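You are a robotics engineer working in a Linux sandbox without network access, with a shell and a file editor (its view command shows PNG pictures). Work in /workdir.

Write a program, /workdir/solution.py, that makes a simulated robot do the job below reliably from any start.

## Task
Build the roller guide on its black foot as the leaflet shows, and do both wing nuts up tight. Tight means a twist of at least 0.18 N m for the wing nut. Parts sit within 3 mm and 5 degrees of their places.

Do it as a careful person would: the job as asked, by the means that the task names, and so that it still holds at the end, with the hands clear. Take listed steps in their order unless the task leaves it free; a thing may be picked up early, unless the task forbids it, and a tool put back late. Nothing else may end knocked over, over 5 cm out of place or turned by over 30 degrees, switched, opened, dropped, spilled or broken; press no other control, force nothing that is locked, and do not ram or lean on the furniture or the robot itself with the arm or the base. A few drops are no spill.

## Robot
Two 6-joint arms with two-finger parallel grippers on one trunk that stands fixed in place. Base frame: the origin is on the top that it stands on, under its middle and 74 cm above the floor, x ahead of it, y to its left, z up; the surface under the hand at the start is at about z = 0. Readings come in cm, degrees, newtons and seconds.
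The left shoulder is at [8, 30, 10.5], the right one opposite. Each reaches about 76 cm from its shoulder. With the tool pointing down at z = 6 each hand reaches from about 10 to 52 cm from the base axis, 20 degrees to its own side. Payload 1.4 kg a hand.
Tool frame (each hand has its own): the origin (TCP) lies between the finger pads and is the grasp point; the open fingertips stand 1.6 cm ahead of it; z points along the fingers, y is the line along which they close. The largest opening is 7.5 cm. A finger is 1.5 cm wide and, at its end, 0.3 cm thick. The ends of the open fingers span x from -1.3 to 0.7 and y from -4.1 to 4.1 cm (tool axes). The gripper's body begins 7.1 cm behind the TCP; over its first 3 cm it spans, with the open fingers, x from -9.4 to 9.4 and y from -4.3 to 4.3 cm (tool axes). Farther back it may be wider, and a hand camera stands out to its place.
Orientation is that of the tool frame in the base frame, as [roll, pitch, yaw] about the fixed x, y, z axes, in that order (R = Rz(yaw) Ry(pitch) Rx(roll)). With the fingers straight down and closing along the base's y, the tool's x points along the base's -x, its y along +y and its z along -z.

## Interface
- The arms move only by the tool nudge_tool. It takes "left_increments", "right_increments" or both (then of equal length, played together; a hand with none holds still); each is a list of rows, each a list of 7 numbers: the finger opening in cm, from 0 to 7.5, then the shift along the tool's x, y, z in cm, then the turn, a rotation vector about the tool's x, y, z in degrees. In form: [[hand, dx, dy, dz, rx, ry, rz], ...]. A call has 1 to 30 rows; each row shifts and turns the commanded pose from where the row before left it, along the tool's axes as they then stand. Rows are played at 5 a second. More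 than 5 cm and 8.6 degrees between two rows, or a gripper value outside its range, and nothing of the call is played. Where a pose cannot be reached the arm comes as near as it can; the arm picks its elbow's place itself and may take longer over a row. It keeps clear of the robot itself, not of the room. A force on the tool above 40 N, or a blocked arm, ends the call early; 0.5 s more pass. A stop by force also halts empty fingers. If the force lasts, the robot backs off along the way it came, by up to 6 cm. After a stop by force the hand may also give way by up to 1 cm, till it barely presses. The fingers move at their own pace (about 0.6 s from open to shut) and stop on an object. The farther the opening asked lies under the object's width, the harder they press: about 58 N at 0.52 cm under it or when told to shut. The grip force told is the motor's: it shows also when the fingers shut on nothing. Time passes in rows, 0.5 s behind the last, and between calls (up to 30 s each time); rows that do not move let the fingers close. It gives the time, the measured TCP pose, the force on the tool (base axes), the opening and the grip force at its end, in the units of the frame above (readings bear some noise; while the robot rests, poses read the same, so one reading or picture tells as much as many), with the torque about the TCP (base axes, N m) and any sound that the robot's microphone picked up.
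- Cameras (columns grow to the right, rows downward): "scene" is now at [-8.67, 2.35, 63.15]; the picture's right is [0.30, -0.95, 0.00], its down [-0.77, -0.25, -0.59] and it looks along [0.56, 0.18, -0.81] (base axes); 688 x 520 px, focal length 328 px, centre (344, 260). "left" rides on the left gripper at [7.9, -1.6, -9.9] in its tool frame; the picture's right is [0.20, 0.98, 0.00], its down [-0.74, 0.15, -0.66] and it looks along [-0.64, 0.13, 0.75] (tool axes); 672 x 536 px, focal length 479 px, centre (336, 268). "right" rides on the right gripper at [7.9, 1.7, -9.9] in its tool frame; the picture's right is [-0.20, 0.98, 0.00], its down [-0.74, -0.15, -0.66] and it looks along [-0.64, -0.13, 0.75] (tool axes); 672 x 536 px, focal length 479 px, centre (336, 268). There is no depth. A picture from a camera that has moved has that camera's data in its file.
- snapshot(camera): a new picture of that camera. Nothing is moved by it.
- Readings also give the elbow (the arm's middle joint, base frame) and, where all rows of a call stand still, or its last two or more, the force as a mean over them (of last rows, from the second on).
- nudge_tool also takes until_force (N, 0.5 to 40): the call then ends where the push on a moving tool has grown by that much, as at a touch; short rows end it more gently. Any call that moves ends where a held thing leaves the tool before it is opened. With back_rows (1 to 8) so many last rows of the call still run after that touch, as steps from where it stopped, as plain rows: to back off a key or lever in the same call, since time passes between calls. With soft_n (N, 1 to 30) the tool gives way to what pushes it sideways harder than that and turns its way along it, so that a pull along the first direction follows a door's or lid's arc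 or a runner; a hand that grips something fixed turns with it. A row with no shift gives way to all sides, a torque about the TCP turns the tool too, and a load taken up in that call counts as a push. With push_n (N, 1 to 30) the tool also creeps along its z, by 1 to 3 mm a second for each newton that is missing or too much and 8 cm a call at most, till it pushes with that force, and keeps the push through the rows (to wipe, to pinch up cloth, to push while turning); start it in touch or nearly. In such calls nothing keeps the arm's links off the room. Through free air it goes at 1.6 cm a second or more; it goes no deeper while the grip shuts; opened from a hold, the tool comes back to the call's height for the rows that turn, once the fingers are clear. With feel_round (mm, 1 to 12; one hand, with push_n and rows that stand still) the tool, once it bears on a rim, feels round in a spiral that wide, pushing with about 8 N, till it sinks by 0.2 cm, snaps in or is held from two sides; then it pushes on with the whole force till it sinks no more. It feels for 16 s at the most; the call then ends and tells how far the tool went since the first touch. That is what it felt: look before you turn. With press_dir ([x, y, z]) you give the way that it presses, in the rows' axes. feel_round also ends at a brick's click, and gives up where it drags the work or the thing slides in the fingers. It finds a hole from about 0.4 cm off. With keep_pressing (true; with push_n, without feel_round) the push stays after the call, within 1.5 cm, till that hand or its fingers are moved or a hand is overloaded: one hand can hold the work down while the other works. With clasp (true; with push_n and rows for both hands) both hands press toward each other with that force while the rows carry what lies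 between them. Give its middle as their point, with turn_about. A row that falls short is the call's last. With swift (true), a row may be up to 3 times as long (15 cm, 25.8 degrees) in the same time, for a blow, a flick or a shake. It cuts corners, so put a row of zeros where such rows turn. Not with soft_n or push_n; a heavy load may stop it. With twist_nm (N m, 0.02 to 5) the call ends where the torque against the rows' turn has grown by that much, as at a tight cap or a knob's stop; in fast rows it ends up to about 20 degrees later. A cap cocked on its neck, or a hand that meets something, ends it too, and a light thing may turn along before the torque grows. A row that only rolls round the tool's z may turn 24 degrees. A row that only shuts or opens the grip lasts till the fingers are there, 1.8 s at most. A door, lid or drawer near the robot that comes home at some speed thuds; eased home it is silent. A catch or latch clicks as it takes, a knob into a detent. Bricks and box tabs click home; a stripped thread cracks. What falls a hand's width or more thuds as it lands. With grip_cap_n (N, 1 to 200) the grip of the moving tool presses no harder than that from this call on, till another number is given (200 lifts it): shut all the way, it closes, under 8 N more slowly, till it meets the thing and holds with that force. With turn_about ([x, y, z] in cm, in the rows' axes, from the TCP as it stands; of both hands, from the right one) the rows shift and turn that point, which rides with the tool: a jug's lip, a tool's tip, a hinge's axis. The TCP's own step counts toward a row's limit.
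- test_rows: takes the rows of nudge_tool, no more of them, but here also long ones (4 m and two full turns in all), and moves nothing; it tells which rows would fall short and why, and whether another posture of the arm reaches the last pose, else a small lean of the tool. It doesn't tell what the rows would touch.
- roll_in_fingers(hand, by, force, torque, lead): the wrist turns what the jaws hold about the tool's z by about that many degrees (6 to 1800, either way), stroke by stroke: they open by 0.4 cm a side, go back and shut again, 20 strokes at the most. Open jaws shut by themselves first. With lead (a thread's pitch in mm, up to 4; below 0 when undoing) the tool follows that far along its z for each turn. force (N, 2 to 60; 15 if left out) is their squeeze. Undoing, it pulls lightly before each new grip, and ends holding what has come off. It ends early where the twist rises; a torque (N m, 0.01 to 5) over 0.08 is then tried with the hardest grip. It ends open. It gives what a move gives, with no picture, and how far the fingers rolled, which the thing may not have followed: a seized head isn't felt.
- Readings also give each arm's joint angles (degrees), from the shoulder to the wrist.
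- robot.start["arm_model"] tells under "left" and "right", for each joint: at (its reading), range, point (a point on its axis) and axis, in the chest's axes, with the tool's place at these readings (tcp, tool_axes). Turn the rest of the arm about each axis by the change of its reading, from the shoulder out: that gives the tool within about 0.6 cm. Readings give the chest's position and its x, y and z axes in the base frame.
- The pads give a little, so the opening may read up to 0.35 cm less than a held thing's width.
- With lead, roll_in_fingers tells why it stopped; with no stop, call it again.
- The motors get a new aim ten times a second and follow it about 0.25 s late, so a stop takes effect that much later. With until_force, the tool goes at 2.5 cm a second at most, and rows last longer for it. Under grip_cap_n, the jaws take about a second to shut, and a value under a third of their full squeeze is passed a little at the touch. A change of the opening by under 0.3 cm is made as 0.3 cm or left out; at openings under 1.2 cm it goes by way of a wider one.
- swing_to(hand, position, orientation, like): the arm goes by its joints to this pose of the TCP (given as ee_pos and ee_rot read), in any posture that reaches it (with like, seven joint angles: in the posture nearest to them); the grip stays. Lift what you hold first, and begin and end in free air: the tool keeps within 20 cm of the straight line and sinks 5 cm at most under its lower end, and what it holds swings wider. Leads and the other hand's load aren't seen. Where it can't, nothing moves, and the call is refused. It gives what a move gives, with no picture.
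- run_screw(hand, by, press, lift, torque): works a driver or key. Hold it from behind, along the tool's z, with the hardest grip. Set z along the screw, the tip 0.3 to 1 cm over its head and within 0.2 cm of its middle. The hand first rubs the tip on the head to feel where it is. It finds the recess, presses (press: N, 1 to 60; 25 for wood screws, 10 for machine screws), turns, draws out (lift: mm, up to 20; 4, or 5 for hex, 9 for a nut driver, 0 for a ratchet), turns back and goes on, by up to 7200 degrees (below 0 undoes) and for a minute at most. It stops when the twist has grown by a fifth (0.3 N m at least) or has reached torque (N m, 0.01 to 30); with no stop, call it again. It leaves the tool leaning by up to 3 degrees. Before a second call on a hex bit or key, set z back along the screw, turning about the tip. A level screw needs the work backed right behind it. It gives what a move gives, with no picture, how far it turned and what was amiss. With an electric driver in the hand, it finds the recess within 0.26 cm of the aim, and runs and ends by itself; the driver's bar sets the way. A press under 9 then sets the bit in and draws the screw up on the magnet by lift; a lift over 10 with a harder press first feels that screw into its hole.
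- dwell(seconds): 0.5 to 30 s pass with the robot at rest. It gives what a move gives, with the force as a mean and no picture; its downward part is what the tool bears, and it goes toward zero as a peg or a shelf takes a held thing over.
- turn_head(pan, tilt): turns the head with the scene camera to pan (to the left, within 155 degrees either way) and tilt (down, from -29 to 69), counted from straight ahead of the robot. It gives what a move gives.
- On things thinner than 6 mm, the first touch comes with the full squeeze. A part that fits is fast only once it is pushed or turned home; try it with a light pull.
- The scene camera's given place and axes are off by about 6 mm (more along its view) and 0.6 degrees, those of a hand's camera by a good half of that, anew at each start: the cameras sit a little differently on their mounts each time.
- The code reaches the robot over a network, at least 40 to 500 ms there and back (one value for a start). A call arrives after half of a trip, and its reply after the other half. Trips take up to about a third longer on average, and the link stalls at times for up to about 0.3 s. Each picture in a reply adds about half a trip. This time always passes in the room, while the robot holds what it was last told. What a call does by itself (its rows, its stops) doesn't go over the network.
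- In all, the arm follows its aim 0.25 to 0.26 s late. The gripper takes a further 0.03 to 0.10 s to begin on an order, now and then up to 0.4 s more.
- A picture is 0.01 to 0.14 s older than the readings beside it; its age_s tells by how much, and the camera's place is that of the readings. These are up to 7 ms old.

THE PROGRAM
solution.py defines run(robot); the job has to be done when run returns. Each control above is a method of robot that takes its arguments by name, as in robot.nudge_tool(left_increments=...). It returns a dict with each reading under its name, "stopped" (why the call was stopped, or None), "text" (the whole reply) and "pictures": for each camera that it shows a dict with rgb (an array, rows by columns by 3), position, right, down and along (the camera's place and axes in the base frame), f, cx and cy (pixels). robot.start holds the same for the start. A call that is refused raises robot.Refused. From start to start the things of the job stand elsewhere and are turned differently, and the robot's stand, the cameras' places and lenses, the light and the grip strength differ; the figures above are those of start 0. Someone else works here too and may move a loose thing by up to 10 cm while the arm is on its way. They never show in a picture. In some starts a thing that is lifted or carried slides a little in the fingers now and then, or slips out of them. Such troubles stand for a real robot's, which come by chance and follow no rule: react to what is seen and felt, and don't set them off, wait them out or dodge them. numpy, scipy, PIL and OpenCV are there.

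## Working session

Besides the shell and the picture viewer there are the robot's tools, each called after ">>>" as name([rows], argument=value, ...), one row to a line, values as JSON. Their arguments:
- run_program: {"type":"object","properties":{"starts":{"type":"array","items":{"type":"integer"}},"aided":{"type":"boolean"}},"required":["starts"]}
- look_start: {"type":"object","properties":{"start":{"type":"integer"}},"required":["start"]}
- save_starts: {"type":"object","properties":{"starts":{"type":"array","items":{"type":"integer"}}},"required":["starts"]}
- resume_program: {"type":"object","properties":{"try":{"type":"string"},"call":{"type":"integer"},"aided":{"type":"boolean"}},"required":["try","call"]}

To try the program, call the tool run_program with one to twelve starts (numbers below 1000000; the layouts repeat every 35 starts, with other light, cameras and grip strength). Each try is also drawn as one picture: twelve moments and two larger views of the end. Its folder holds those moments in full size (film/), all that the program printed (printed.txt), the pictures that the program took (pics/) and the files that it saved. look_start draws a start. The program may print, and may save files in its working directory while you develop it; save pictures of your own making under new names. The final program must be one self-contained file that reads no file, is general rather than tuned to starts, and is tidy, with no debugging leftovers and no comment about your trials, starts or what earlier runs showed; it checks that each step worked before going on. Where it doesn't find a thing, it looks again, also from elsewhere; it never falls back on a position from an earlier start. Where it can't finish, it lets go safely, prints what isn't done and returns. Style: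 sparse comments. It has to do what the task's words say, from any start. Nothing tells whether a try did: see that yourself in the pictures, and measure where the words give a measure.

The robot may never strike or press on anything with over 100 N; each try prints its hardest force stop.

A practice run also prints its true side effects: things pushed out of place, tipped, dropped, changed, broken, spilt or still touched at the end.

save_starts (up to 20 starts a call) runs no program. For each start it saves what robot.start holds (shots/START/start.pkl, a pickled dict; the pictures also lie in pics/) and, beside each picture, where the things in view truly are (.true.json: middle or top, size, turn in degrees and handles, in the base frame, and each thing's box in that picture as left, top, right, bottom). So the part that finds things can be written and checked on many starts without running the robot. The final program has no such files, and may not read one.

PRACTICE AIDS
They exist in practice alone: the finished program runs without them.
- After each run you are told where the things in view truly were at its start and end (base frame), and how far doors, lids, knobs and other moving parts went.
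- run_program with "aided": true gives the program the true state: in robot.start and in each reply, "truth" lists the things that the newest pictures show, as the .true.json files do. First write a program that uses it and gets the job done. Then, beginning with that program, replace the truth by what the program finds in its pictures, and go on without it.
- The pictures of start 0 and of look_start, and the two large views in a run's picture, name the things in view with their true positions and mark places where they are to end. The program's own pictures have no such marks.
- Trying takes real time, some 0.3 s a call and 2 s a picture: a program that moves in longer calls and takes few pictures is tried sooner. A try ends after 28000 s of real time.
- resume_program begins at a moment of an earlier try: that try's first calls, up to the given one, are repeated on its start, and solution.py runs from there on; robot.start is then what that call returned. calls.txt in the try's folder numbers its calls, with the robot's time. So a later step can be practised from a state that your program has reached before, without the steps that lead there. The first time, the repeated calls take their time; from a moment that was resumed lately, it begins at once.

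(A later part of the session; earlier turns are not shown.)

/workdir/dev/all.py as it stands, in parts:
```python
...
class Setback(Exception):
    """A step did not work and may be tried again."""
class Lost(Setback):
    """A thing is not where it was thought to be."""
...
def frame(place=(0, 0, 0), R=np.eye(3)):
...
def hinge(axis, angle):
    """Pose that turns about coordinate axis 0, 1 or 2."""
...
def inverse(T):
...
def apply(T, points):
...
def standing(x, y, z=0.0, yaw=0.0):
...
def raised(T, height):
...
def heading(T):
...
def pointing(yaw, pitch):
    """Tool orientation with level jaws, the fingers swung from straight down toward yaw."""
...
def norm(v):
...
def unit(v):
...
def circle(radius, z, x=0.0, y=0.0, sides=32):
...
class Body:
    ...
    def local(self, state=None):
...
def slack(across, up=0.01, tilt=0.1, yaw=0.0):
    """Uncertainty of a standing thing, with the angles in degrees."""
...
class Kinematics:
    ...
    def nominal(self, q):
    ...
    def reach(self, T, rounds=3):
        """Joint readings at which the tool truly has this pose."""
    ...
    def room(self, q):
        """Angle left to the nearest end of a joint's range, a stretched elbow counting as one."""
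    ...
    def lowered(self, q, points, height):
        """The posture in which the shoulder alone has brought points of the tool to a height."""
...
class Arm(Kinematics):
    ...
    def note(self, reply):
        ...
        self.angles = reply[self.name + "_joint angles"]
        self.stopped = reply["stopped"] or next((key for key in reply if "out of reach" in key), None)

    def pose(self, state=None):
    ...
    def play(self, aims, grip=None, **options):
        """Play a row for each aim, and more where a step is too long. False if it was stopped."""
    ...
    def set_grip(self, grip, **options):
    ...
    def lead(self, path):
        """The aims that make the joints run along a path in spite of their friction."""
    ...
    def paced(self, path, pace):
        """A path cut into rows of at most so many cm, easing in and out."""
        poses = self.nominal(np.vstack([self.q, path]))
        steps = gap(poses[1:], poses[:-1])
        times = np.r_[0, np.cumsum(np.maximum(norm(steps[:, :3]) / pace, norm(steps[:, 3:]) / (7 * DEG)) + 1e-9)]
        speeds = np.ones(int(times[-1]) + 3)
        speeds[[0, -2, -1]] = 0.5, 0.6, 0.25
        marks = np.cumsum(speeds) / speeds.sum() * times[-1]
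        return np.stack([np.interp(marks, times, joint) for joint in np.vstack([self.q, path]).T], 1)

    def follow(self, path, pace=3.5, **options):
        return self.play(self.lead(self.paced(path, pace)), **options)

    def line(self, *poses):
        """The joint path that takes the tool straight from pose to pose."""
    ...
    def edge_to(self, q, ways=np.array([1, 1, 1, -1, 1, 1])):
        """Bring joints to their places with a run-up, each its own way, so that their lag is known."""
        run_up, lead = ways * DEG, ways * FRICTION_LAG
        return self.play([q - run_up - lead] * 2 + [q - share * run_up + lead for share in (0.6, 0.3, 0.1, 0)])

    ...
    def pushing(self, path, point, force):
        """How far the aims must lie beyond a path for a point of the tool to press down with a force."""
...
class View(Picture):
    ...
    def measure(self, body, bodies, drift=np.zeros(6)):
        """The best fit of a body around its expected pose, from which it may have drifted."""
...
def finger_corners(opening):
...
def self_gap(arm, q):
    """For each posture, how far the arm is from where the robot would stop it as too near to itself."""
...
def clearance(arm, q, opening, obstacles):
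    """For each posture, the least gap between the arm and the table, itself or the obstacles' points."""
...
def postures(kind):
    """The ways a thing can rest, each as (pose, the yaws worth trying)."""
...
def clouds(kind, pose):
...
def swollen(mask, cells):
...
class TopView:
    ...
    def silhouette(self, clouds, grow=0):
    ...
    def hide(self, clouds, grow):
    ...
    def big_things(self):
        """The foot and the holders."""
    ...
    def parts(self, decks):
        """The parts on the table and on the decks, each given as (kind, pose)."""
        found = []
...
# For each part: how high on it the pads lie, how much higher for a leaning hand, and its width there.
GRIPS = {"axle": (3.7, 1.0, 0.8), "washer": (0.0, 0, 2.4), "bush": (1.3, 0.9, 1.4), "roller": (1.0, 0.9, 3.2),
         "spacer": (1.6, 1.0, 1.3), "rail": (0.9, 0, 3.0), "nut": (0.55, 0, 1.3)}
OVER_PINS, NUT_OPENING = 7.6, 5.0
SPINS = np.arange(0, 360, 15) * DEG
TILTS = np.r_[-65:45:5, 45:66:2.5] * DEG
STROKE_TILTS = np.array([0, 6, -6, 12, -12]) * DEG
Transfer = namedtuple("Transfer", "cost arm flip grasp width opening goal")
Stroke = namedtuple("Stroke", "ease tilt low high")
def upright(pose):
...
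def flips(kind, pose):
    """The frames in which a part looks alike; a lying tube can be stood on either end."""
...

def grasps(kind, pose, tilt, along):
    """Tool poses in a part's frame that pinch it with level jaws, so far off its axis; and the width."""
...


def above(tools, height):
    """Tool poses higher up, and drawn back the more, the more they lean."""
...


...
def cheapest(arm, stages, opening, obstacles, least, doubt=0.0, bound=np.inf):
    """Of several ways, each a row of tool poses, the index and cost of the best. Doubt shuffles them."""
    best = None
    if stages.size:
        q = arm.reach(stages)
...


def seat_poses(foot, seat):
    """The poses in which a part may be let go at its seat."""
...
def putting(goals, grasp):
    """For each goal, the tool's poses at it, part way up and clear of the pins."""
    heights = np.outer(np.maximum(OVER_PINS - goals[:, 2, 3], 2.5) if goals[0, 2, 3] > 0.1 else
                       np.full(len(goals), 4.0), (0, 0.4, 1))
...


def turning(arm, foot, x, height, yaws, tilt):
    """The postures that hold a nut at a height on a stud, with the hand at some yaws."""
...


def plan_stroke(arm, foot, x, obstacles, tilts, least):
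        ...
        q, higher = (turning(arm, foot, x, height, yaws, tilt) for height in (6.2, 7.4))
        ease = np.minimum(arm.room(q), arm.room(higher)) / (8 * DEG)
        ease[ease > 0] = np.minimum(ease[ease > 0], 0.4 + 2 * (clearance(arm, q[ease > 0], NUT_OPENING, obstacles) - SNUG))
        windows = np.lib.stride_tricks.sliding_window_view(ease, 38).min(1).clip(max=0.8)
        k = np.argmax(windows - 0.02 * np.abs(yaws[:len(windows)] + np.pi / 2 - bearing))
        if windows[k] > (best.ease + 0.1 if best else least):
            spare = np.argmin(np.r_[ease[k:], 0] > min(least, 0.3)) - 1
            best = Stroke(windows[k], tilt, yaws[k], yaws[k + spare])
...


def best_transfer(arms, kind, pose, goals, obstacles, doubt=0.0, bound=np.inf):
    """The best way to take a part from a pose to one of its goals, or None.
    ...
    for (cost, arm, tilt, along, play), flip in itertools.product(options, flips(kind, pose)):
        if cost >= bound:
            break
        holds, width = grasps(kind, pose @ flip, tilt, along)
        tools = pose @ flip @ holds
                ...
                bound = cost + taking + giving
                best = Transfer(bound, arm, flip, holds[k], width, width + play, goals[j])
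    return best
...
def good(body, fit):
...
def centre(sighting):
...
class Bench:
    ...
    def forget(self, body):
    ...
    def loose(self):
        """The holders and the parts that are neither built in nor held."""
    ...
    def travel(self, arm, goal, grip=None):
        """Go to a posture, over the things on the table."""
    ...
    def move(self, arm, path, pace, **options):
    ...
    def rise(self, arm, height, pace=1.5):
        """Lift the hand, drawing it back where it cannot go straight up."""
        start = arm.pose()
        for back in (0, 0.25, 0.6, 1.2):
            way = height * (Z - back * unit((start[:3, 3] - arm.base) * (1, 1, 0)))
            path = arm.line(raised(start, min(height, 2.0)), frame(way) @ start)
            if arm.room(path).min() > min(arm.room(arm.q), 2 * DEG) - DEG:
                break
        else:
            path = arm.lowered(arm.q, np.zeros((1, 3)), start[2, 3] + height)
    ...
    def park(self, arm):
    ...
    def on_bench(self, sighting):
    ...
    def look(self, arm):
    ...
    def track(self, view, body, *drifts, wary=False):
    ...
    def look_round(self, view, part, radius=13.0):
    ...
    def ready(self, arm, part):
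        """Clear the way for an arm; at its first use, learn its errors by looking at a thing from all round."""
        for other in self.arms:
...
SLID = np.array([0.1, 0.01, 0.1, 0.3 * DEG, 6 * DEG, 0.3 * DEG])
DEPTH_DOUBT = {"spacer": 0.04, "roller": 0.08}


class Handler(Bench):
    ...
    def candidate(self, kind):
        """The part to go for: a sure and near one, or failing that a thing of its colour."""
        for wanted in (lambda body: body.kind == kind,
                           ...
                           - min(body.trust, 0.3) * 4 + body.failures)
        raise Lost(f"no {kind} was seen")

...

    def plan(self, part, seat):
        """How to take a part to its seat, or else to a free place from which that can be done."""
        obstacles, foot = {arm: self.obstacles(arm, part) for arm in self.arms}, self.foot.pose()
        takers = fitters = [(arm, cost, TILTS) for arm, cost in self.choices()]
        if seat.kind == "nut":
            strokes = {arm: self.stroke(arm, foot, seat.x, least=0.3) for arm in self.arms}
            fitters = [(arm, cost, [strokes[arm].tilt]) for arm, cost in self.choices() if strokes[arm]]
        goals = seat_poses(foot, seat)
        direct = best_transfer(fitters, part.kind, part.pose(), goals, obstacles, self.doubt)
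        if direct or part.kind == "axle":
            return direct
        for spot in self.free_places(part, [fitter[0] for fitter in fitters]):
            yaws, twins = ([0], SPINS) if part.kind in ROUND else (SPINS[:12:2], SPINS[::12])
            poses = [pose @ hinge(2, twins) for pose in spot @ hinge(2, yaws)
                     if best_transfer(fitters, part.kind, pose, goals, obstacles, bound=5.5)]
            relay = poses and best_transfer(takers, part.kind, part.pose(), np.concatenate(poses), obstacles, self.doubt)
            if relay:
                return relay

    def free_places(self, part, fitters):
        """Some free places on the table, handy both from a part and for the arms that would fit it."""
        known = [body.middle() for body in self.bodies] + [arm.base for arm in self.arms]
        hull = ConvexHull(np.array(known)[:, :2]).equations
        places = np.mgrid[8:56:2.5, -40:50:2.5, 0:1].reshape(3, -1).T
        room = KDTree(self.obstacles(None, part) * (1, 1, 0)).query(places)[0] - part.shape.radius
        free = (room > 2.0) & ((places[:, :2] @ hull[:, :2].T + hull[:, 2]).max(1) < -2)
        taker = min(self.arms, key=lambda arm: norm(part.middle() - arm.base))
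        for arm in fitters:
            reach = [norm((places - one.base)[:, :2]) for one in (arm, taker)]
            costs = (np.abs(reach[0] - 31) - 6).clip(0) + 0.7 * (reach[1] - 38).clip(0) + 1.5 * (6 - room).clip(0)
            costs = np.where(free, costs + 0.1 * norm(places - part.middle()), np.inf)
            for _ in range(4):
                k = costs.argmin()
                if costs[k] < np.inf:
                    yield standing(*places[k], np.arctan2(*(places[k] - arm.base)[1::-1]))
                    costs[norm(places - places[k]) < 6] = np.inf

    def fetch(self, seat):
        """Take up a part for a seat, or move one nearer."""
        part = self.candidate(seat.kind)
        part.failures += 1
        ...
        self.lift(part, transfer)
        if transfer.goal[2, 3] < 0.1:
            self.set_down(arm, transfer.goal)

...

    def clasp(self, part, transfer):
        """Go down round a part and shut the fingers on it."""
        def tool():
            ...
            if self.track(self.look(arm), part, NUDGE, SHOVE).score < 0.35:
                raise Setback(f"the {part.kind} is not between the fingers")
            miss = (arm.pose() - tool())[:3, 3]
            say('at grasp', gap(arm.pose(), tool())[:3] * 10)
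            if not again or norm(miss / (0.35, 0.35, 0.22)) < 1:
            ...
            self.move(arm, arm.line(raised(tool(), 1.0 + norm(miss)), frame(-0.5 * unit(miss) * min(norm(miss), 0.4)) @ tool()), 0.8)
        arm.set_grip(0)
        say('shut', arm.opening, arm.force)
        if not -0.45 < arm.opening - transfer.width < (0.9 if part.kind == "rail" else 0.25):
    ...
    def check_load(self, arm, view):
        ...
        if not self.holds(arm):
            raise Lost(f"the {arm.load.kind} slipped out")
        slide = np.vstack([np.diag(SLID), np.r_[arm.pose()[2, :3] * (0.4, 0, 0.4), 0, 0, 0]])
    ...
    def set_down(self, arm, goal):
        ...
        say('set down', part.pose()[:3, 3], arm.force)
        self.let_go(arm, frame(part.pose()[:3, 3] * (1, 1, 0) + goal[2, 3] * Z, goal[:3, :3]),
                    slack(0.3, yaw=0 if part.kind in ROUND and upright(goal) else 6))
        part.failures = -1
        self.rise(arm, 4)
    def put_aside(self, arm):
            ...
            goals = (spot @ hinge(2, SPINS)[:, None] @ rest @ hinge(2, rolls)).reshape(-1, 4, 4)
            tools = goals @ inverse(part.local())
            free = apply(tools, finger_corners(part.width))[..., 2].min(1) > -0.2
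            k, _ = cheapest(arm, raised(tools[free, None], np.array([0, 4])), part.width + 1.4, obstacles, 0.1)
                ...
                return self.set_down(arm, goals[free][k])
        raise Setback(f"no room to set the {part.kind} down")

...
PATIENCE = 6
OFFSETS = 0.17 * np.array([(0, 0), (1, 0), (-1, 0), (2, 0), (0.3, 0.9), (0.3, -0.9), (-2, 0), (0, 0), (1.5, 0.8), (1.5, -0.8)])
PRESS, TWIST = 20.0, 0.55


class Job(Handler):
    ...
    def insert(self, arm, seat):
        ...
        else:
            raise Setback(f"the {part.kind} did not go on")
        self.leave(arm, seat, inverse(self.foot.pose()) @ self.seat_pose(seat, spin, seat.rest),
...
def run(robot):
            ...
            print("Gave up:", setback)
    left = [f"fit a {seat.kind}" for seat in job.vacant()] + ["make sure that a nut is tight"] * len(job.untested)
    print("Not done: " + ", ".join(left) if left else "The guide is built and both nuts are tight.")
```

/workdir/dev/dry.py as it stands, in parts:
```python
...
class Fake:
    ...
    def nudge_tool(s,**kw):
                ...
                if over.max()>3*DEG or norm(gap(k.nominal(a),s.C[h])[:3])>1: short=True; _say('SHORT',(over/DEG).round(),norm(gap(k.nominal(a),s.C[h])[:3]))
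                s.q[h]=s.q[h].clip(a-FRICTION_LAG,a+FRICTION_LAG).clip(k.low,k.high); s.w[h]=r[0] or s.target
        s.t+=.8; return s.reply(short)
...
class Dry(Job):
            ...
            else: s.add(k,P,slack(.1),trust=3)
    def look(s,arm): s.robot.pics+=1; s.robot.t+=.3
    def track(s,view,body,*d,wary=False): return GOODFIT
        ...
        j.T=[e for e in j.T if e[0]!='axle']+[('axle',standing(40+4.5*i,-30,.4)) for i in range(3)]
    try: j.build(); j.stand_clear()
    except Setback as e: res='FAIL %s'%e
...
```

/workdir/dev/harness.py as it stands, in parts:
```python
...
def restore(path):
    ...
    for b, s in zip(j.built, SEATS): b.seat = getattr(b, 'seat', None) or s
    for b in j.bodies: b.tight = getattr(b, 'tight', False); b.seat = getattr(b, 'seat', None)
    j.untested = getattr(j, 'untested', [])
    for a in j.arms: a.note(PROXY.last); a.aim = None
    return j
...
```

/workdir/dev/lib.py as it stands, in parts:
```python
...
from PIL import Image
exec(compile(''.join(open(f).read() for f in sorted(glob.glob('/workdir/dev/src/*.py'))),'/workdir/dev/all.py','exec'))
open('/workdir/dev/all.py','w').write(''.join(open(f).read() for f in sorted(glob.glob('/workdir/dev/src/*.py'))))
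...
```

```bash
cd /workdir/dev; cat ed.py; cp -r src src_v5; cat > /tmp/e1.py <<'E'
from ed import *
sub('d_arm','''        poses = self.nominal(np.vstack([self.q, path]))
        steps = gap(poses[1:], poses[:-1])
        times = np.r_[0, np.cumsum(np.maximum(norm(steps[:, :3]) / pace, norm(steps[:, 3:]) / (7 * DEG)) + 1e-9)]
        speeds = np.ones(int(times[-1]) + 3)
        speeds[[0, -2, -1]] = 0.5, 0.6, 0.25
        marks = np.cumsum(speeds) / speeds.sum() * times[-1]
        return np.stack([np.interp(marks, times, joint) for joint in np.vstack([self.q, path]).T], 1)

    def follow(self, path, pace=3.5, **options):
        return self.play(self.lead(self.paced(path, pace)), **options)
''','''        path = np.vstack([self.q, path])
        steps = gap(self.nominal(path[1:]), self.nominal(path[:-1]))
        rows = np.max([norm(steps[:, :3]) / pace, norm(steps[:, 3:]) / (7 * DEG),
                       np.abs(np.diff(path[:, 1:3], axis=0)).max(1) / (5 * DEG)], 0)
        times = np.r_[0, np.cumsum(rows + 1e-9)]
        speeds = np.ones(int(times[-1]) + 3)
        speeds[[0, -2, -1]] = 0.5, 0.6, 0.25
        marks = np.cumsum(speeds) / speeds.sum() * times[-1]
        return np.stack([np.interp(marks, times, joint) for joint in path.T], 1)

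    def follow(self, path, pace, **options):
        """Go along a path and come to rest."""
        aims = self.lead(self.paced(path, pace))
        return self.play([*aims, aims[-1], aims[-1]], **options)
''')
sub('d_arm','''        self.stopped = reply["stopped"] or next((key for key in reply if "out of reach" in key), None)
''','''        short = next((key for key in reply if "out of reach" in key), None)
        self.stopped = reply["stopped"] or short
        self.shyness = min(self.shyness + 0.3 * bool(short), 1.4)
''')
sub('d_arm','''        return self.play([q - run_up - lead] * 2 + [q - share * run_up + lead for share in (0.6, 0.3, 0.1, 0)])''',
'''        return self.play([q - run_up - lead] * 2 + [q - share * run_up + lead for share in (0.6, 0.3, 0.1, 0, 0)])''')
sub('j_bench','''        for back in (0, 0.25, 0.6, 1.2):
            way = height * (Z - back * unit((start[:3, 3] - arm.base) * (1, 1, 0)))
            path = arm.line(raised(start, min(height, 2.0)), frame(way) @ start)
            if arm.room(path).min() > min(arm.room(arm.q), 2 * DEG) - DEG:
                break
''','''        for back in (0, 0.25, -0.25, 0.6, -0.6, 1.2):
            way = height * (Z - back * unit((start[:3, 3] - arm.base) * (1, 1, 0)))
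            path = arm.line(raised(start, min(height, 2.0)), frame(way) @ start)
            if (arm.room(path).min() > min(arm.room(arm.q), 2 * DEG) - DEG
                    and self_gap(arm, path).min() > min(self_gap(arm, arm.q) - 0.2, 0.3)):
                break
''')
sub('j_bench','''"""Lift the hand, drawing it back where it cannot go straight up."""''','''"""Lift the hand, swerving where it cannot go straight up."""''')
sub('i_plan','''        ease = np.minimum(arm.room(q), arm.room(higher)) / (8 * DEG)
        ease[ease > 0] = np.minimum(ease[ease > 0], 0.4 + 2 * (clearance(arm, q[ease > 0], NUT_OPENING, obstacles) - SNUG))
''','''        ease = np.minimum(arm.room(q), arm.room(higher)) / (8 * DEG)
        free = ease > 0
        space = np.minimum(clearance(arm, q[free], NUT_OPENING, obstacles),
                           self_gap(arm, q + arm.pushing(q, PAD, PRESS))[free])
        ease[free] = np.minimum(ease[free], 0.4 + 2 * (space - SNUG))
''')
sub('i_plan','''OVER_PINS, NUT_OPENING = 7.6, 5.0''','''OVER_PINS, NUT_OPENING = 7.6, 5.0
PRESS, TWIST = 20.0, 0.55''')
sub('k_job','''PRESS, TWIST = 20.0, 0.55
''','')
E
python /tmp/e1.py; cd ..; export OMP_NUM_THREADS=1; time python dev/dry.py 2 9
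```

```text
def sub(f,a,b):
    p='/workdir/dev/src/'+f;s=open(p).read();assert s.count(a)==1,(f,s.count(a),a);open(p,'w').write(s.replace(a,b))
def cut(f,a,b,new):
    """replace from marker a up to (not including) marker b"""
    p='/workdir/dev/src/'+f;s=open(p).read();assert s.count(a)==1,(f,s.count(a),a);i=s.index(a);j=s.index(b,i+1) if b else len(s);open(p,'w').write(s[:i]+new+s[j:])
2 | done | 23s sim 1159 calls 474 pics 177 relays 2
9 | done | 21s sim 1063 calls 451 pics 169 relays 0Traceback (most recent call last):
  File "/tmp/e1.py", line 1, in <module>
    from ed import *
ModuleNotFoundError: No module named 'ed'

real	0m44.094s
user	0m43.732s
sys	0m0.288s
```

```bash
cd /workdir/dev; cat > ed.py <<'E'
def path(f): return '/workdir/dev/src/'+f+('' if f.endswith('.py') else '.py')
def sub(f,a,b):
    p=path(f);s=open(p).read();assert s.count(a)==1,(f,s.count(a),a);open(p,'w').write(s.replace(a,b))
def cut(f,a,b,new):
    """replace from marker a up to (not including) marker b"""
    p=path(f);s=open(p).read();assert s.count(a)==1,(f,s.count(a),a);i=s.index(a);j=s.index(b,i+1) if b else len(s);open(p,'w').write(s[:i]+new+s[j:])
E
cp ed.py /tmp/; python /tmp/e1.py; cat t18.py | head -40; grep -E "plan|set down" /tmp/dry2.txt | tail -12
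```

```text
from t4 import *
import time
NAMES={'guide foot':'foot','steel axle':'axle','thrust washer':'washer','bronze bush':'bush','guide roller':'roller','spacer':'spacer','top rail':'rail','wing nut':'nut'}
def layout(s):
    T=[]
    for t in truth(s):
        if t['name'] not in NAMES:continue
        k=NAMES[t['name']];P=standing(*t['centre'][:2],t['foot_top_z'][0],t['yaw']*DEG)
        if t['tilt']>30:P=standing(*t['centre'][:2],0,(t['yaw']-90)*DEG)@postures(k)[-1][0]
        T.append((k,P))
    ax=[P for k,P in T if k=='axle']
    if len(ax)==3:T.append(('stand',standing(*np.mean(ax,0)[:2,3],0,heading(ax[0]))))
    w=[P[:3,3] for k,P in T if k=='washer']
    if len(w)==3:
        c=np.mean(w,0);d=w[0]-w[1];F=standing(*c[:2],0,np.arctan2(d[1],d[0]))
        ax=[P[:3,3] for k,P in T if k=='axle'] or [np.array([70,30,0])]
        T.append(('board',min((F@hinge(2,a)@frame((0,3,0)) for a in(0,np.pi)),key=lambda B:norm(B[:3,3]-ax[0])*(-1 if s!=21 else 1)*0+(-norm(B[:3,3]-(6,30,0))))))
    return T
if __name__=='__main__':
  for s in (map(int,sys.argv[1:]) if sys.argv[1:] else range(35)):
    st=start(s);B=Belief();arms=[Kinematics(st,h,B) for h in('left','right')];T=layout(s);L=find_leaflet(Picture(st['pictures']['scene']))[1]
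    if not any(k=='foot' for k,P in T):print(s,'nofoot');continue
    foot=[P for k,P in T if k=='foot'][0];out=[];t=time.time()
    fixed=np.vstack([TRUNK,apply(L,BACKDROP)]+[np.vstack([x.skin(1.5) for x in ARM_BASE])+a.base*(1,1,0) for a in arms])
    for seat in SEATS:
        c=sorted([e for e in T if e[0]==seat.kind and len(e)==2],key=lambda e:norm(e[1][:3,3]-arms[0].base))
        if not c:T.append((seat.kind,foot@standing(seat.x,0,seat.rest),1));continue
        e=c[0];T=[x for x in T if x is not e];ob=np.vstack([fixed]+[apply(x[1],SHAPES[x[0]].skin) for x in T])
        if seat.kind=='nut':
            r=[stroke_range(a,foot,seat.x,ob) for a in arms];out.append('stroke'+''.join(a.name[0] for a,x in zip(arms,r) if x)+('!' if not any(r) else ''))
        tr=best_transfer([(arms[0],0),(arms[1],1)],seat.kind,e[1],seat_poses(foot,seat),ob,[0.] if seat.kind=='nut' else TILTS)
        if tr is None:out.append(seat.kind+'?(%d,%d)'%tuple(e[1][:2,3]))
        elif tr.cost>2.5:out.append('%s:%s%.0f/%d'%(seat.kind,tr.arm.name[0],tr.cost,round(np.arccos(-tr.grasp[2,2])/DEG)))
        T.append((seat.kind,foot@standing(seat.x,0,seat.rest),1))
    print(s,'%.0fs'%(time.time()-t),*out,flush=True)
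plan rail [ 34.7 -23.2   0.6] right cost 2.5 tilt 30 goal [38.6 12.3  4.8]
replan right cost 1.7 tilt 30 goal [38.6 12.3  4.8]
plan nut [ 39.685 -11.847   0.85 ] right cost 0.0 tilt 0 goal [25.5  0.   0. ]
replan right cost 0.0 tilt 0 goal [25.5  0.   0. ]
set down [25.498 -0.002 -0.195] [0 0 0]
plan nut [25.498 -0.002  0.85 ] left cost 3.3 tilt 6 goal [37.941  6.035  6.1  ]
replan left cost 2.5 tilt 6 goal [37.941  6.035  6.1  ]
plan nut [ 32.   -32.7    0.85] right cost 0.8 tilt 0 goal [18. -5.  0.]
replan right cost 0.0 tilt 0 goal [18. -5.  0.]
set down [17.996 -5.004 -0.196] [0 0 0]
plan nut [17.996 -5.004  0.85 ] left cost 2.9 tilt 0 goal [39.259 18.565  6.1  ]
replan left cost 2.1 tilt 0 goal [39.259 18.565  6.1  ]Traceback (most recent call last):
  File "/tmp/e1.py", line 2, in <module>
    sub('d_arm','''        poses = self.nominal(np.vstack([self.q, path]))
    ~~~^^^^^^^^^^^^^^^^^^^^^^^^^^^^^^^^^^^^^^^^^^^^^^^^^^^^^^^^^^^^^^^^^^^
            steps = gap(poses[1:], poses[:-1])
            ^^^^^^^^^^^^^^^^^^^^^^^^^^^^^^^^^^
    ...<21 lines>...
            return self.play([*aims, aims[-1], aims[-1]], **options)
            ^^^^^^^^^^^^^^^^^^^^^^^^^^^^^^^^^^^^^^^^^^^^^^^^^^^^^^^^
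    ''')
    ^^^^
  File "/tmp/ed.py", line 3, in sub
    p=path(f);s=open(p).read();assert s.count(a)==1,(f,s.count(a),a);open(p,'w').write(s.replace(a,b))
                                      ^^^^^^^^^^^^^
AssertionError: ('d_arm', 0, '        poses = self.nominal(np.vstack([self.q, path]))\n        steps = gap(poses[1:], poses[:-1])\n        times = np.r_[0, np.cumsum(np.maximum(norm(steps[:, :3]) / pace, norm(steps[:, 3:]) / (7 * DEG)) + 1e-9)]\n        speeds = np.ones(int(times[-1]) + 3)\n        speeds[[0, -2, -1]] = 0.5, 0.6, 0.25\n        marks = np.cumsum(speeds) / speeds.sum() * times[-1]\n        return np.stack([np.interp(marks, times, joint) for joint in np.vstack([self.q, path]).T], 1)\n\n    def follow(self, path, pace=3.5, **options):\n        return self.play(self.lead(self.paced(path, pace)), **options)\n')
```

```bash
cd /workdir/dev; grep -n "^class \|^# -----" src/*.py | cut -c1-110; cat > ed.py <<'E'
import glob
def path(a):
    hits=[p for p in sorted(glob.glob('/workdir/dev/src/*.py')) for _ in range(open(p).read().count(a))]
    assert len(hits)==1,(hits,a[:200]); return hits[0]
def sub(*x):
    a,b=x[-2:]; p=path(a);s=open(p).read();open(p,'w').write(s.replace(a,b))
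def cut(*x):
    """replace from marker a up to (not including) marker b"""
    a,b,new=x[-3:]; p=path(a);s=open(p).read();i=s.index(a);j=s.index(b,i+1) if b else len(s);open(p,'w').write(s[:i]+new+s[j:])
E
cp ed.py /tmp/; python /tmp/e1.py && echo ok
```

```text
src/a_base.py:19:class Setback(Exception):
src/a_base.py:23:class Lost(Setback):
src/a_base.py:27:# ---------------------------------------------------------------- poses
src/b_shapes.py:1:# ---------------------------------------------------------------- shapes
src/b_shapes.py:3:class Solid:
src/b_shapes.py:64:class Shape:
src/c_belief.py:1:# ---------------------------------------------------------------- estimation
src/c_belief.py:3:class Belief:
src/c_belief.py:59:class Body:
src/c_belief.py:114:# ---------------------------------------------------------------- pictures
src/c_belief.py:125:class Picture:
src/c_belief.py:224:class Outline:
src/c_belief.py:289:class Fit:
src/d_arm.py:1:# ---------------------------------------------------------------- arms
src/d_arm.py:17:class Kinematics:
src/e_motion.py:1:class Arm(Kinematics):
src/f_view.py:1:# ---------------------------------------------------------------- seeing
src/f_view.py:9:class View(Picture):
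src/g_space.py:1:# ---------------------------------------------------------------- room to move
src/h_spot.py:1:# ---------------------------------------------------------------- finding things
src/h_spot.py:75:class TopView:
src/i_plan.py:1:# ---------------------------------------------------------------- choosing grasps
src/j_bench.py:1:# ---------------------------------------------------------------- the bench
src/j_bench.py:35:class Bench:
src/k_job.py:1:# ---------------------------------------------------------------- moving parts about
src/k_job.py:8:class Handler(Bench):
src/k_job.py:210:# ---------------------------------------------------------------- the job
src/k_job.py:217:class Job(Handler):Traceback (most recent call last):
  File "/tmp/e1.py", line 57, in <module>
    sub('k_job','''PRESS, TWIST = 20.0, 0.55
    ~~~^^^^^^^^^^^^^^^^^^^^^^^^^^^^^^^^^^^^^
    ''','')
    ^^^^^^^
  File "/tmp/ed.py", line 6, in sub
    a,b=x[-2:]; p=path(a);s=open(p).read();open(p,'w').write(s.replace(a,b))
                  ~~~~^^^
  File "/tmp/ed.py", line 4, in path
    assert len(hits)==1,(hits,a[:200]); return hits[0]
           ^^^^^^^^^^^^
AssertionError: (['/workdir/dev/src/i_plan.py', '/workdir/dev/src/k_job.py'], 'PRESS, TWIST = 20.0, 0.55\n')
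```

```bash
cd /workdir/dev; cat > /tmp/e2.py <<'E'
from ed import *
sub('''1.5, -0.8)])
PRESS, TWIST = 20.0, 0.55
''','''1.5, -0.8)])
''')
# ---- planning
sub('''"washer": (0.0, 0, 2.4)''','''"washer": (-0.2, 0, 2.4)''')
sub('''Transfer = namedtuple("Transfer", "cost arm flip grasp width opening goal")''',
'''Transfer = namedtuple("Transfer", "cost arm flip grasp width opening goal relay")''')
cut('def grasps(kind, pose, tilt, along):','def above(tools','''def at_rest(kind, pose):
    """The pose in which a part settles that is let go just over the table."""
    rest, axis = (np.eye(4), 0) if upright(pose) else (postures(kind)[-1][0], 2)
    settled = hinge(2, np.arctan2(*pose[1::-1, axis]) - np.arctan2(*rest[1::-1, axis])) @ rest
    middle = SHAPES[kind].middle[None]
    return frame((apply(pose, middle) - apply(settled, middle))[0] * (1, 1, 0)) @ settled


def flat_washer(kind, pose):
    """Whether a part is so thin and lies so that the finger tips must touch what it lies on."""
    return kind == "washer" and pose[2, 3] < FOOT_TOP + 0.05


def grasps(kind, pose, tilt, along):
    """Tool poses in a part's frame that pinch it with level jaws and tilted fingers; and the width."""
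    height, higher, width = GRIPS[kind]
    spins = SPINS if kind in ROUND else np.array([0, np.pi])
    if not upright(pose):
        spins = np.arctan2(-pose[2:3, 1], -pose[2:3, 0]) + np.pi * (tilt > 0)
        tilt += np.pi / 2 - np.pi * (tilt > 0)
        if kind == "nut":
            height, width = 1.3, 3.2
    height += higher * np.clip(abs(tilt) / (20 * DEG) - 1.75, 0, 1)
    tools = pose @ frame((along, 0, height)) @ pointing(spins, tilt) @ frame(-PAD)
    floor = apply(pose, SHAPES[kind].corners)[:, 2].min() + 0.13
    if kind == "washer":
        floor = floor - 0.15 if flat_washer(kind, pose) else 0
    lift = (floor - apply(tools, finger_corners(width))[..., 2].min(1)).clip(0)
    return inverse(pose) @ raised(tools, lift)[lift < 0.7], width


''')
cut('    heights = np.outer(np.maximum(OVER_PINS','def turning(','''    heights = np.outer(np.maximum(OVER_PINS - goals[:, 2, 3], 2.5), (0, 0.4, 1))
    return raised((goals @ grasp)[:, None], heights)


''')
cut('    best = None\n    least = max(SNUG','        if cost >= bound:\n            break\n        holds','''    def slant(tilt):
        return abs(tilt) if upright(pose) == upright(goals[0]) else max(abs(tilt), np.pi / 2 - abs(tilt))

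    best, least = None, max(SNUG - doubt / 3, 0.2)
    options = [(switch + (slant(tilt) / (40 * DEG)) ** 2 + abs(along) / 2 + 2 * (play < 1), arm, tilt, along, play)
               for arm, switch, tilts in arms for tilt in tilts if slant(tilt) < 66 * DEG for play in (1.6, 0.8)
               for along in ((0, 2, -2) if kind == "rail" else (0,))]
    options.sort(key=lambda option: option[0])
    for (cost, arm, tilt, along, play), flip in itertools.product(options, flips(kind, pose)):
''')
sub('width, width + play, goals[j])','width, width + play, goals[j], False)')
cut('    def plan(self, part, seat):','    def free_places','''    def plan(self, part, seat):
        """How to take a part to its seat, or else to a free place from which that is more easily done."""
        obstacles, best = {arm: self.obstacles(arm, part) for arm in self.arms}, None
        for rest, arms, goals in self.stations(part, seat, obstacles):
            transfer = best_transfer(arms, part.kind, part.pose(), goals, obstacles, self.doubt,
                                     best.cost - rest if best else np.inf)
            if transfer:
                best = transfer._replace(cost=transfer.cost + rest, relay=rest > 0)
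            if best and best.cost < EASY + self.doubt + rest:
                break
        return best

    def stations(self, part, seat, obstacles):
        """Where a part may go: to its seat, to stand elsewhere, or to lie so that it can be stood up.

        Gives the cost of what is then left to do, the arms for the move, and the goals.
        """
        def handy(pose, arms, goals, bound):
            return len(goals) and best_transfer(arms, part.kind, pose, goals, obstacles, bound=bound)

        def stands(spot):
            yaws, twins = ([0], SPINS) if part.kind in ROUND else (SPINS[:12:2], SPINS[::12])
            return np.reshape([pose @ hinge(2, twins) for pose in spot @ hinge(2, yaws)
                               if part.kind != "axle" and handy(pose, fitters, seats, 5.5)], (-1, 4, 4))

        foot, lying = self.foot.pose(), not upright(part.pose())
        seats = seat_poses(foot, seat)
        takers = fitters = [(arm, cost, TILTS) for arm, cost in self.choices()]
        if seat.kind == "nut":
            strokes = {arm: self.stroke(arm, foot, seat.x, least=0.3) for arm in self.arms}
            fitters = [(arm, cost, [strokes[arm].tilt]) for arm, cost in self.choices() if strokes[arm]]
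        yield 0, fitters, seats
        spots = []
        for spot in self.free_places(part, [fitter[0] for fitter in fitters]):
            spots.append((spot, stands(spot)))
            if len(spots[-1][1]):
                yield 2.5, takers, spots[-1][1]
        for spot, goals in spots[:4] * lying:
            arms, goals = (fitters, seats) if part.kind == "axle" else (takers, goals)
            poses = [pose for pose in spot @ hinge(2, SPINS[::2]) @ postures(part.kind)[-1][0]
                     if handy(pose, arms, goals, EASY - 0.5)]
            if poses:
                yield 8.0, takers, np.array(poses)

''')
sub('''        if transfer.goal[2, 3] < 0.1:
''','''        if transfer.relay:
''')
sub('''DEPTH_DOUBT = {"spacer": 0.04, "roller": 0.08}
''','''DEPTH_DOUBT = {"spacer": 0.04, "roller": 0.08}
EASY = 7.0
''')
sub('''        self.let_go(arm, frame(part.pose()[:3, 3] * (1, 1, 0) + goal[2, 3] * Z, goal[:3, :3]),
                    slack(0.3, yaw=0 if part.kind in ROUND and upright(goal) else 6))
''','''        self.let_go(arm, at_rest(part.kind, part.pose()), slack(0.3, yaw=0 if part.kind in ROUND and upright(goal) else 6))
''')
cut('''            tools = goals @ inverse(part.local())
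            free =''','''        raise Setback(f"no room to set''','''            depth = -apply(goals @ inverse(part.local()), finger_corners(part.width))[..., 2].min(1)
            goals = raised(goals, depth.clip(0))[depth < 0.9]
            k, _ = cheapest(arm, raised((goals @ inverse(part.local()))[:, None], np.array([0, 4])),
                            part.width + 1.4, obstacles, 0.1)
            if k is not None:
                return self.set_down(arm, goals[k])
''')
# ---- clasp
cut('    def clasp(self, part, transfer):','''        arm.set_grip(0)
        say('shut\'''','''    def clasp(self, part, transfer):
        """Go down round a part and shut the fingers on it."""
        def tool():
            return part.pose() @ transfer.grasp

        def go_down(goal, height):
            if norm(goal[:3, 3] - arm.base) < 45:
                return self.move(arm, arm.line(above(goal, height), goal), 1.0)
            q, level = arm.reach(goal), apply(goal, PAD[None])[0, 2]
            self.move(arm, arm.lowered(arm.q, PAD[None], level + 4), 1.5)
            arm.edge_to(arm.lowered(q, PAD[None], level + 3))
            self.move(arm, arm.lowered(arm.q, PAD[None], level), 0.6)

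        arm, offset, height = transfer.arm, np.zeros(3), 2.5
        if arm.grip != transfer.opening:
            arm.set_grip(transfer.opening)
        for _ in range(3):
            go_down(frame(offset) @ tool(), height)
            if self.track(self.look(arm), part, NUDGE, SHOVE).score < 0.35:
                raise Setback(f"the {part.kind} is not between the fingers")
            miss = (arm.pose() - tool())[:3, 3]
            say('at grasp', gap(arm.pose(), tool())[:3] * 10)
            if norm(miss / (0.35, 0.35, 0.22)) < 1:
                break
            offset, height = -0.5 * unit(miss) * min(norm(miss), 0.4), 1.0 + norm(miss)
        if flat_washer(part.kind, part.pose()):
            self.move(arm, arm.lowered(arm.q, np.zeros((1, 3)), tool()[2, 3] - 0.4), 0.3)
''')
sub('''            raise Lost(f"the {arm.load.kind} slipped out")''','''            raise Setback(f"the {arm.load.kind} slipped out")''')
sub('''        doubtful = self.look_round(view, part)
        found = good(part, self.track(view, part, NUDGE if part.holder else SHOVE))
        if not found and part.holder and part.holder.trust < SURE:
''','''        doubtful = self.look_round(view, part)
        if part.trust < SURE and not upright(part.pose()):
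            self.spot(view, place)
        found = part in self.bodies and good(part, self.track(view, part, NUDGE if part.holder else SHOVE))
        if not found and part.holder and not good(part.holder, view.measure(part.holder, self.bodies)):
''')
# ---- recovery
sub('''            if arm.load and not self.holds(arm):
                self.forget(arm.load)
                arm.load, self.stale = None, True
            if not arm.load and arm.grip == 0:''','''            if not arm.load and arm.grip == 0:''')
cut('    def candidate(self, kind):','    def choices(self):','''    def stock(self, kind):
        return [body for body in self.loose() if body.kind == kind and body.failures < 3]

    def candidate(self, kind):
        """The part to go for: a sure and near one, or failing that a thing of its colour."""
        if not self.stock(kind) and self.doubt > 1.5:
            grid = np.mgrid[-8:75:17, -55:65:17, 0:1].reshape(3, -1).T
            grid = sorted(filter(self.on_bench, grid), key=lambda place: (place[1] < -15, norm(place - self.foot.middle())))
            self.search(kind, [(self.foot.middle() * (1, 1, 0), 4)] + [(place, 1) for place in grid])
        parts = self.stock(kind) or [body for body in self.loose() if TINTS[body.kind] == TINTS[kind]
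                                     and body.trust < 0.6 and not body.holder and body.failures < 3]
        if not parts:
            raise Lost(f"no {kind} was seen")
        return min(parts, key=lambda body: norm(body.middle() - self.arms[0].base) / 100
                   - min(body.trust, 0.3) * 4 + body.failures)

    def search(self, kind, places):
        """Look at places, each from so many sides, till one more part of a kind is found. False if none is."""
        wanted = len(self.stock(kind)) + 1
        for place, sides in places:
            arm = min(self.arms, key=lambda arm: norm(place - arm.base) - 20 * (arm in self.calibrated))
            self.make_way(arm)
            for q in self.viewpoints(arm, place, sides):
                self.travel(arm, q, OPEN)
                view = self.look(arm)
                self.track(view, self.foot, NUDGE)
                self.spot(view, place)
                for part in self.stock(kind):
                    if 1 <= part.trust < SURE and not good(part, self.track(view, part)):
                        self.forget(part)
                if len(self.stock(kind)) >= wanted:
                    return True
        return False

''')
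sub('''    def on_bench(self, sighting):
        place = centre(sighting)
        behind''','''    def on_bench(self, place):
        behind''')
sub('''        bigs = [list(filter(self.on_bench, top.big_things())) for top in tops]''','''        bigs = [[s for s in top.big_things() if self.on_bench(centre(s))] for top in tops]''')
sub('''            parts += filter(self.on_bench, top.parts(own.items()))''','''            parts += [s for s in top.parts(own.items()) if self.on_bench(centre(s))]''')
sub('''        for sighting in filter(self.on_bench, top.parts(decks)):
''','''        for sighting in (s for s in top.parts(decks, close=True) if self.on_bench(centre(s))):
''')
sub('''    def ready(self, arm, part):
        """Clear the way for an arm; at its first use, learn its errors by looking at a thing from all round."""
        for other in self.arms:
            if other is not arm:
                self.park(other)
''','''    def make_way(self, arm):
        for other in self.arms:
            if other is not arm:
                self.park(other)

    def ready(self, arm, part):
        """Clear the way for an arm; at its first use, learn its errors by looking at a thing from all round."""
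        self.make_way(arm)
''')
sub('(10, 0, 25, 40, 55, -15, -30), (24, 20, 29))','(10, 0, 25, 40, 55, -15, -30), (24, 20, 29, 36))')
sub('(distance > 25) * 0.4 +','(distance - 24).clip(0) / 12 +')
# ---- grey parts on decks
sub('''        self.white = self.odd & (light > -0.05) & ~self.gold
''','''        self.white = self.odd & (light > -0.05) & ~self.gold
        self.ground, self.dim = ~self.odd | self.blue, light < -0.8
''')
sub('(~self.odd | self.blue)[around].mean()','self.ground[around].mean()')
sub('''    def parts(self, decks):
        """The parts on the table and on the decks, each given as (kind, pose)."""
        found = []
        for thing, pose in decks:
''','''    def parts(self, decks, close=False):
        """The parts on the table and on the decks, each given as (kind, pose). Steel on a deck shows only from close."""
        found = []
        for thing, pose in decks:
            if thing == "foot" and close:
                cells = self.silhouette(clouds(thing, pose), 0.3)
                self.ground |= cells
                self.grey &= ~(cells & swollen(self.dim, 1))
                self.hide(clouds(thing, pose)[1:] + [apply(pose, circle(0.75, FOOT_TOP, x)) for x in SOCKETS], 0.15)
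''')
sub('''        for thing, pose in decks:
            self.hide(clouds(thing, pose), 0.75)
''','''        for thing, pose in decks if not close else ():
            self.hide(clouds(thing, pose), 0.75)
''')
sub('''self.grey, self.grey, (1.1, 25), 0.45)''','''self.grey, self.grey, (1.1, 25), 0.45, decks)''')
# ---- job
sub('''self.failures, self.turned, self.tight = 0, 0.0, False''','''self.failures, self.turned, self.tight, self.tested = 0, 0.0, False, False''')
cut('''    def __init__(self, robot):
        super().__init__(robot)
        self.untested = []
''','''    def vacant(self):''','')
sub('''    def build(self):
''','''    def nuts(self):
        return [part for part in self.built if part.kind == "nut"]

    def build(self):
''')
sub('''                if setbacks:
                    self.recover()
''','''                if setbacks:
                    self.recover()
                for arm in self.arms:
                    if arm.load and not self.holds(arm):
                        self.retrieve(arm)
''')
cut('''        if holder:
            self.insert(holder, seat)
        elif self.untested and''','''    def stand_clear''','''        nut = min(self.nuts(), key=lambda nut: (nut.tight, nut.tested), default=None)
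        if holder:
            self.insert(holder, seat)
        elif nut and not (nut.tight and (seat or nut.tested)):
            self.screw(nut)
        elif seat:
            if seat.kind == "nut":
                self.make_room()
            self.fetch(seat)
            for arm in self.arms:
                if arm.load:
                    self.insert(arm, seat)
        else:
            return False
        return True

    def retrieve(self, arm):
        """Find a part that has slipped out. It may have fallen into its seat."""
        part, seat, place = arm.load, self.vacant()[0], arm.load.middle() * (1, 1, 0)
        if norm(place - self.seat_pose(seat, 0, 0)[:3, 3]) < 3:
            with contextlib.suppress(Lost):
                return self.release(arm, seat, 0)
        arm.load = None
        self.forget(part)
        if not self.search(part.kind, [(place, 4)]):
            raise Lost(f"the {part.kind} has rolled away")

''')
sub('import itertools\n','import contextlib\nimport itertools\n')
sub('''            if arm.load:
                self.put_aside(arm)
''','''            if arm.load and self.holds(arm):
                self.put_aside(arm)
''')
sub('''        if self.track(view, self.foot, NUDGE, SHOVE).score < 0.45:
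''','''        fit = self.track(view, self.foot, NUDGE, SHOVE)
        if fit.score < 0.45 and fit.length > 300:
''')
sub('''            raise Setback(f"the {part.kind} did not go on")
        self.leave(''','''            raise Setback(f"the {part.kind} did not go on")
        self.release(arm, seat, spin)

    def release(self, arm, seat, spin):
        part = arm.load
        self.leave(''')
sub('''        nut.turned, nut.tight = np.pi, False
        self.untested.append(nut)
''','''        nut.turned, nut.tight = np.pi, False
''')
sub('''        nut.tight = True
        self.untested.remove(nut)
        if nut.turned - turned > 70 * DEG:
            self.untested = [part for part in self.built if part.kind == "nut" and part is not nut] + [nut]
''','''        nut.tight = nut.tested = True
        for other in self.nuts() if nut.turned - turned > 70 * DEG else ():
            other.tested = False
''')
sub('''            self.built.remove(nut)
            self.untested.remove(nut)
''','''            self.built.remove(nut)
''')
sub('''["make sure that a nut is tight"] * len(job.untested)''','''["make sure that a nut is tight" for nut in job.nuts() if not nut.tested]''')
E
python /tmp/e2.py && echo ok; sed -i "s/; b.seat = getattr(b, 'seat', None)$/; b.seat = getattr(b, 'seat', None); b.tested = getattr(b, 'tested', False)/; /j.untested = /d" harness.py; grep -n "tested" harness.py; sed -i "s/    for a in j.arms: a.note(PROXY.last); a.aim = None/    for a in j.arms: a.shyness = getattr(a, 'shyness', .5); a.note(PROXY.last); a.aim = None/" harness.py
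```

```text
ok
46:    for b in j.bodies: b.tight = getattr(b, 'tight', False); b.seat = getattr(b, 'seat', None); b.tested = getattr(b, 'tested', False)
```

```bash
cd /workdir; python - <<'E'
s=open('dev/dry.py').read()
s=s.replace("                s.q[h]=s.q[h].clip(a-FRI","                if self_gap(k,a)+k.shyness<0: short=True; _say('SHORT guard',self_gap(k,a)+k.shyness)\n                s.q[h]=s.q[h].clip(a-FRI")
s=s.replace("    def look(s,arm)","    def spot(s,*a): pass\n    def look(s,arm)")
s=s.replace("    try: j.build()","""    import os
    for k in os.environ.get('LIE','').split():
        i=[i for i,e in enumerate(j.T) if e[0]==k][0]; del j.T[i]
        while True:
            p=np.r_[rng.uniform(8,60),rng.uniform(-25,50),0]
            if min(norm(apply(P,SHAPES[q].skin)-p).min() for q,P in j.T)>.5+SHAPES[k].radius and apply(inverse(j.L),p[None])[0,0]<-6 and min(norm(p-a.base) for a in j.arms)>16 and norm(p)>14: break
        j.T.append((k,standing(*p,rng.uniform(0,6.3))@postures(k)[-1][0]))
    try: j.build()""")
open('dev/dry.py','w').write(s)
E
export OMP_NUM_THREADS=1; (timeout 570 python dev/dry.py 0 3 10 17 21 26 28 32 33 > /tmp/d1.txt 2>&1 &) ; timeout 570 python dev/dry.py 1 4 5 6 7 8 11 12 13 14 15 16 18 19 20 > /tmp/d2.txt 2>&1; sleep 1; cat /tmp/d1.txt /tmp/d2.txt | cut -c1-330
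```

```text
0 | done | 27s sim 1182 calls 469 pics 166 relays 1
3 | done | 21s sim 1382 calls 541 pics 210 relays 0 | slide [15.4  9. ] [19.435 10.311] 0.00 left cost 0.3 tilt 0 
10 | done | 30s sim 1433 calls 541 pics 208 relays 0
17 | done | 20s sim 1467 calls 552 pics 217 relays 0 | slide [12.6 10. ] [16.032  7.506] 0.00 right cost 0.1 tilt 1
21 | FAIL no room to set the axle down | 4s sim 456 calls 170 pics 100 relays 0 | SETBACK the axle did not go on | SETBACK no room to set the axle down
26 | done | 28s sim 1381 calls 530 pics 208 relays 0
28 | done | 30s sim 1271 calls 500 pics 180 relays 2 | slide [49.7 14.1] [40.69 18.58] -30.00 left cost 0.7 tilt 15
32 | FAIL no bush was seen | 72s sim 1276 calls 316 pics 201 relays 0 | SETBACK no way to take the bush | SETBACK no bush was seen
33 | done | 22s sim 1142 calls 455 pics 162 relays 0
1 | done | 32s sim 1233 calls 487 pics 180 relays 0
4 | done | 30s sim 1286 calls 506 pics 197 relays 1
5 | done | 23s sim 1335 calls 510 pics 191 relays 1
6 | done | 23s sim 1213 calls 481 pics 175 relays 1
7 | done | 23s sim 1180 calls 471 pics 172 relays 1
8 | done | 26s sim 1110 calls 447 pics 162 relays 0
11 | done | 28s sim 1410 calls 533 pics 206 relays 1
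12 | FAIL no bush was seen | 245s sim 1279 calls 318 pics 230 relays 0 | SETBACK no way to take the bush | SETBACK no bush was seen
13 | done | 20s sim 1240 calls 477 pics 173 relays 1
14 | FAIL no room to set the axle down | 6s sim 609 calls 227 pics 135 relays 0 | SETBACK the axle did not go on | SETBACK no room to set the axle down
15 | done | 29s sim 1235 calls 485 pics 180 relays 2
16 | done | 22s sim 1267 calls 489 pics 182 relays 1
18 | done | 21s sim 1310 calls 494 pics 179 relays 1
19 | done | 20s sim 1266 calls 485 pics 181 relays 0
20 | done | 22s sim 1251 calls 496 pics 189 relays 0
```

```bash
cd /workdir; head -30 /tmp/dry21.txt | cut -c1-150; echo; grep -E "plan" /tmp/dry12.txt | tail -4;  grep -E "plan" /tmp/dry32.txt | tail -3; grep -E "plan|set down" /tmp/dry0.txt | grep -E "bush|set down"; python - <<'E'
import sys; sys.path.insert(0,'dev')
from t18 import *
for s in (12,): 
    for k,P in layout(s): print(k,P[:3,3].round(1),round(heading(P)/DEG),upright(P),end='; ')
E
```

```text
plan axle [44.7 34.2  3.1] left cost 2.4 tilt 5 goal [19.026 19.002  0.45 ]
replan left cost 0.9 tilt 5 goal [19.026 19.002  0.45 ]
at grasp [-0.021  0.552 -0.168]
shut 0.70 [0 0 0]
in hand [ 0.    -0.02  -0.167 -0.015  0.     0.   ]
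   miss [-0.1 -0.  76.   0.   0. ]
   miss [-5.2 -4.6 29.   3.6  3.2]
   aim [-0.031 -0.017]
sunk [0. 0.] [ 4.3  3.8  7.  -2.6 -2.3] [0 0 0]
   miss [ 6.2  5.4  3.5 -3.7 -3.2]
   miss [-5.2 -4.7 29.   3.7  3.2]
   miss [-5.2 -4.6 28.9  3.6  3.2]
   aim [ 0.089 -1.704]
   aim [ 0.049 -0.04 ]
sunk [0.17 0.  ] [ 2.6  3.8  7.  -2.2 -2.3] [0 0 0]
   miss [ 4.4  5.4  3.5 -3.2 -3.2]
   miss [-6.9 -4.5 29.   4.   3.2]
   miss [-5.2 -4.6 29.   3.6  3.2]
   aim [-0.066  1.698]
   aim [-0.001 -0.001]
sunk [-0.17  0.  ] [ 6.   3.8  7.  -3.1 -2.3] [0 0 0]
   miss [ 7.9  5.5  3.5 -4.1 -3.2]
   miss [-3.6 -4.7 29.   3.3  3.3]
   miss [-5.2 -4.7 29.   3.7  3.2]
   aim [ 0.08  -3.422]
   aim [-0.049  0.036]
sunk [0.34 0.  ] [ 0.8  3.7  7.  -1.8 -2.3] [0 0 0]
   miss [ 2.6  5.3  3.5 -2.8 -3.3]
   miss [-8.6 -4.6 29.   4.4  3.1]
   miss [-5.2 -4.6 29.   3.7  3.2]

plan bush [ 9.8 19.8  1.4] none
replan none
plan bush [ 9.8 19.8  1.4] none
replan none
replan none
plan bush [74.4 34.4  1.4] none
replan none
plan bush [31.3 27.6  1.4] left cost 0.7 tilt 5 goal [42.846 25.846  4.   ]
plan bush [37.3 48.4  1.4] left cost 0.5 tilt 0 goal [40.3 23.3  4. ]
plan bush [63.6 33.3  0.7] left cost 5.6 tilt 50 goal [37.754 20.754  4.   ]
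set down [32.998  4.999 -0.197] [0 0 0]
foot [29.7  4.3  0. ] 78 True; axle [53.  34.8  0.4] -105 True; washer [34.6 37.8  1.7] -88 True; bush [ 9.8 19.8  0. ] 60 True; roller [40.9 15.9  0. ] -140 True; axle [51.8 30.5  0.4] -105 True; washer [34.8 32.8  1.7] -88 True; bush [21.5 18.   0. ] 103 True; roller [ 24.9 -18.8   0. ] -102 True; axle [50.7 26.1  0.4] -105 True; washer [35.  27.9  1.7] -88 True; bush [52.8 -1.   0. ] 136 True; roller [15.2 -8.9  0. ] 93 True; rail [ 50.3 -21.7   0. ] -83 True; spacer [ 27.  -25.2   0. ] 17 True; spacer [ 28.2 -36.3   0. ] 166 True; stand [51.8 30.5  0. ] -105 True; board [37.8 33.   0. ] -88 True; 
```

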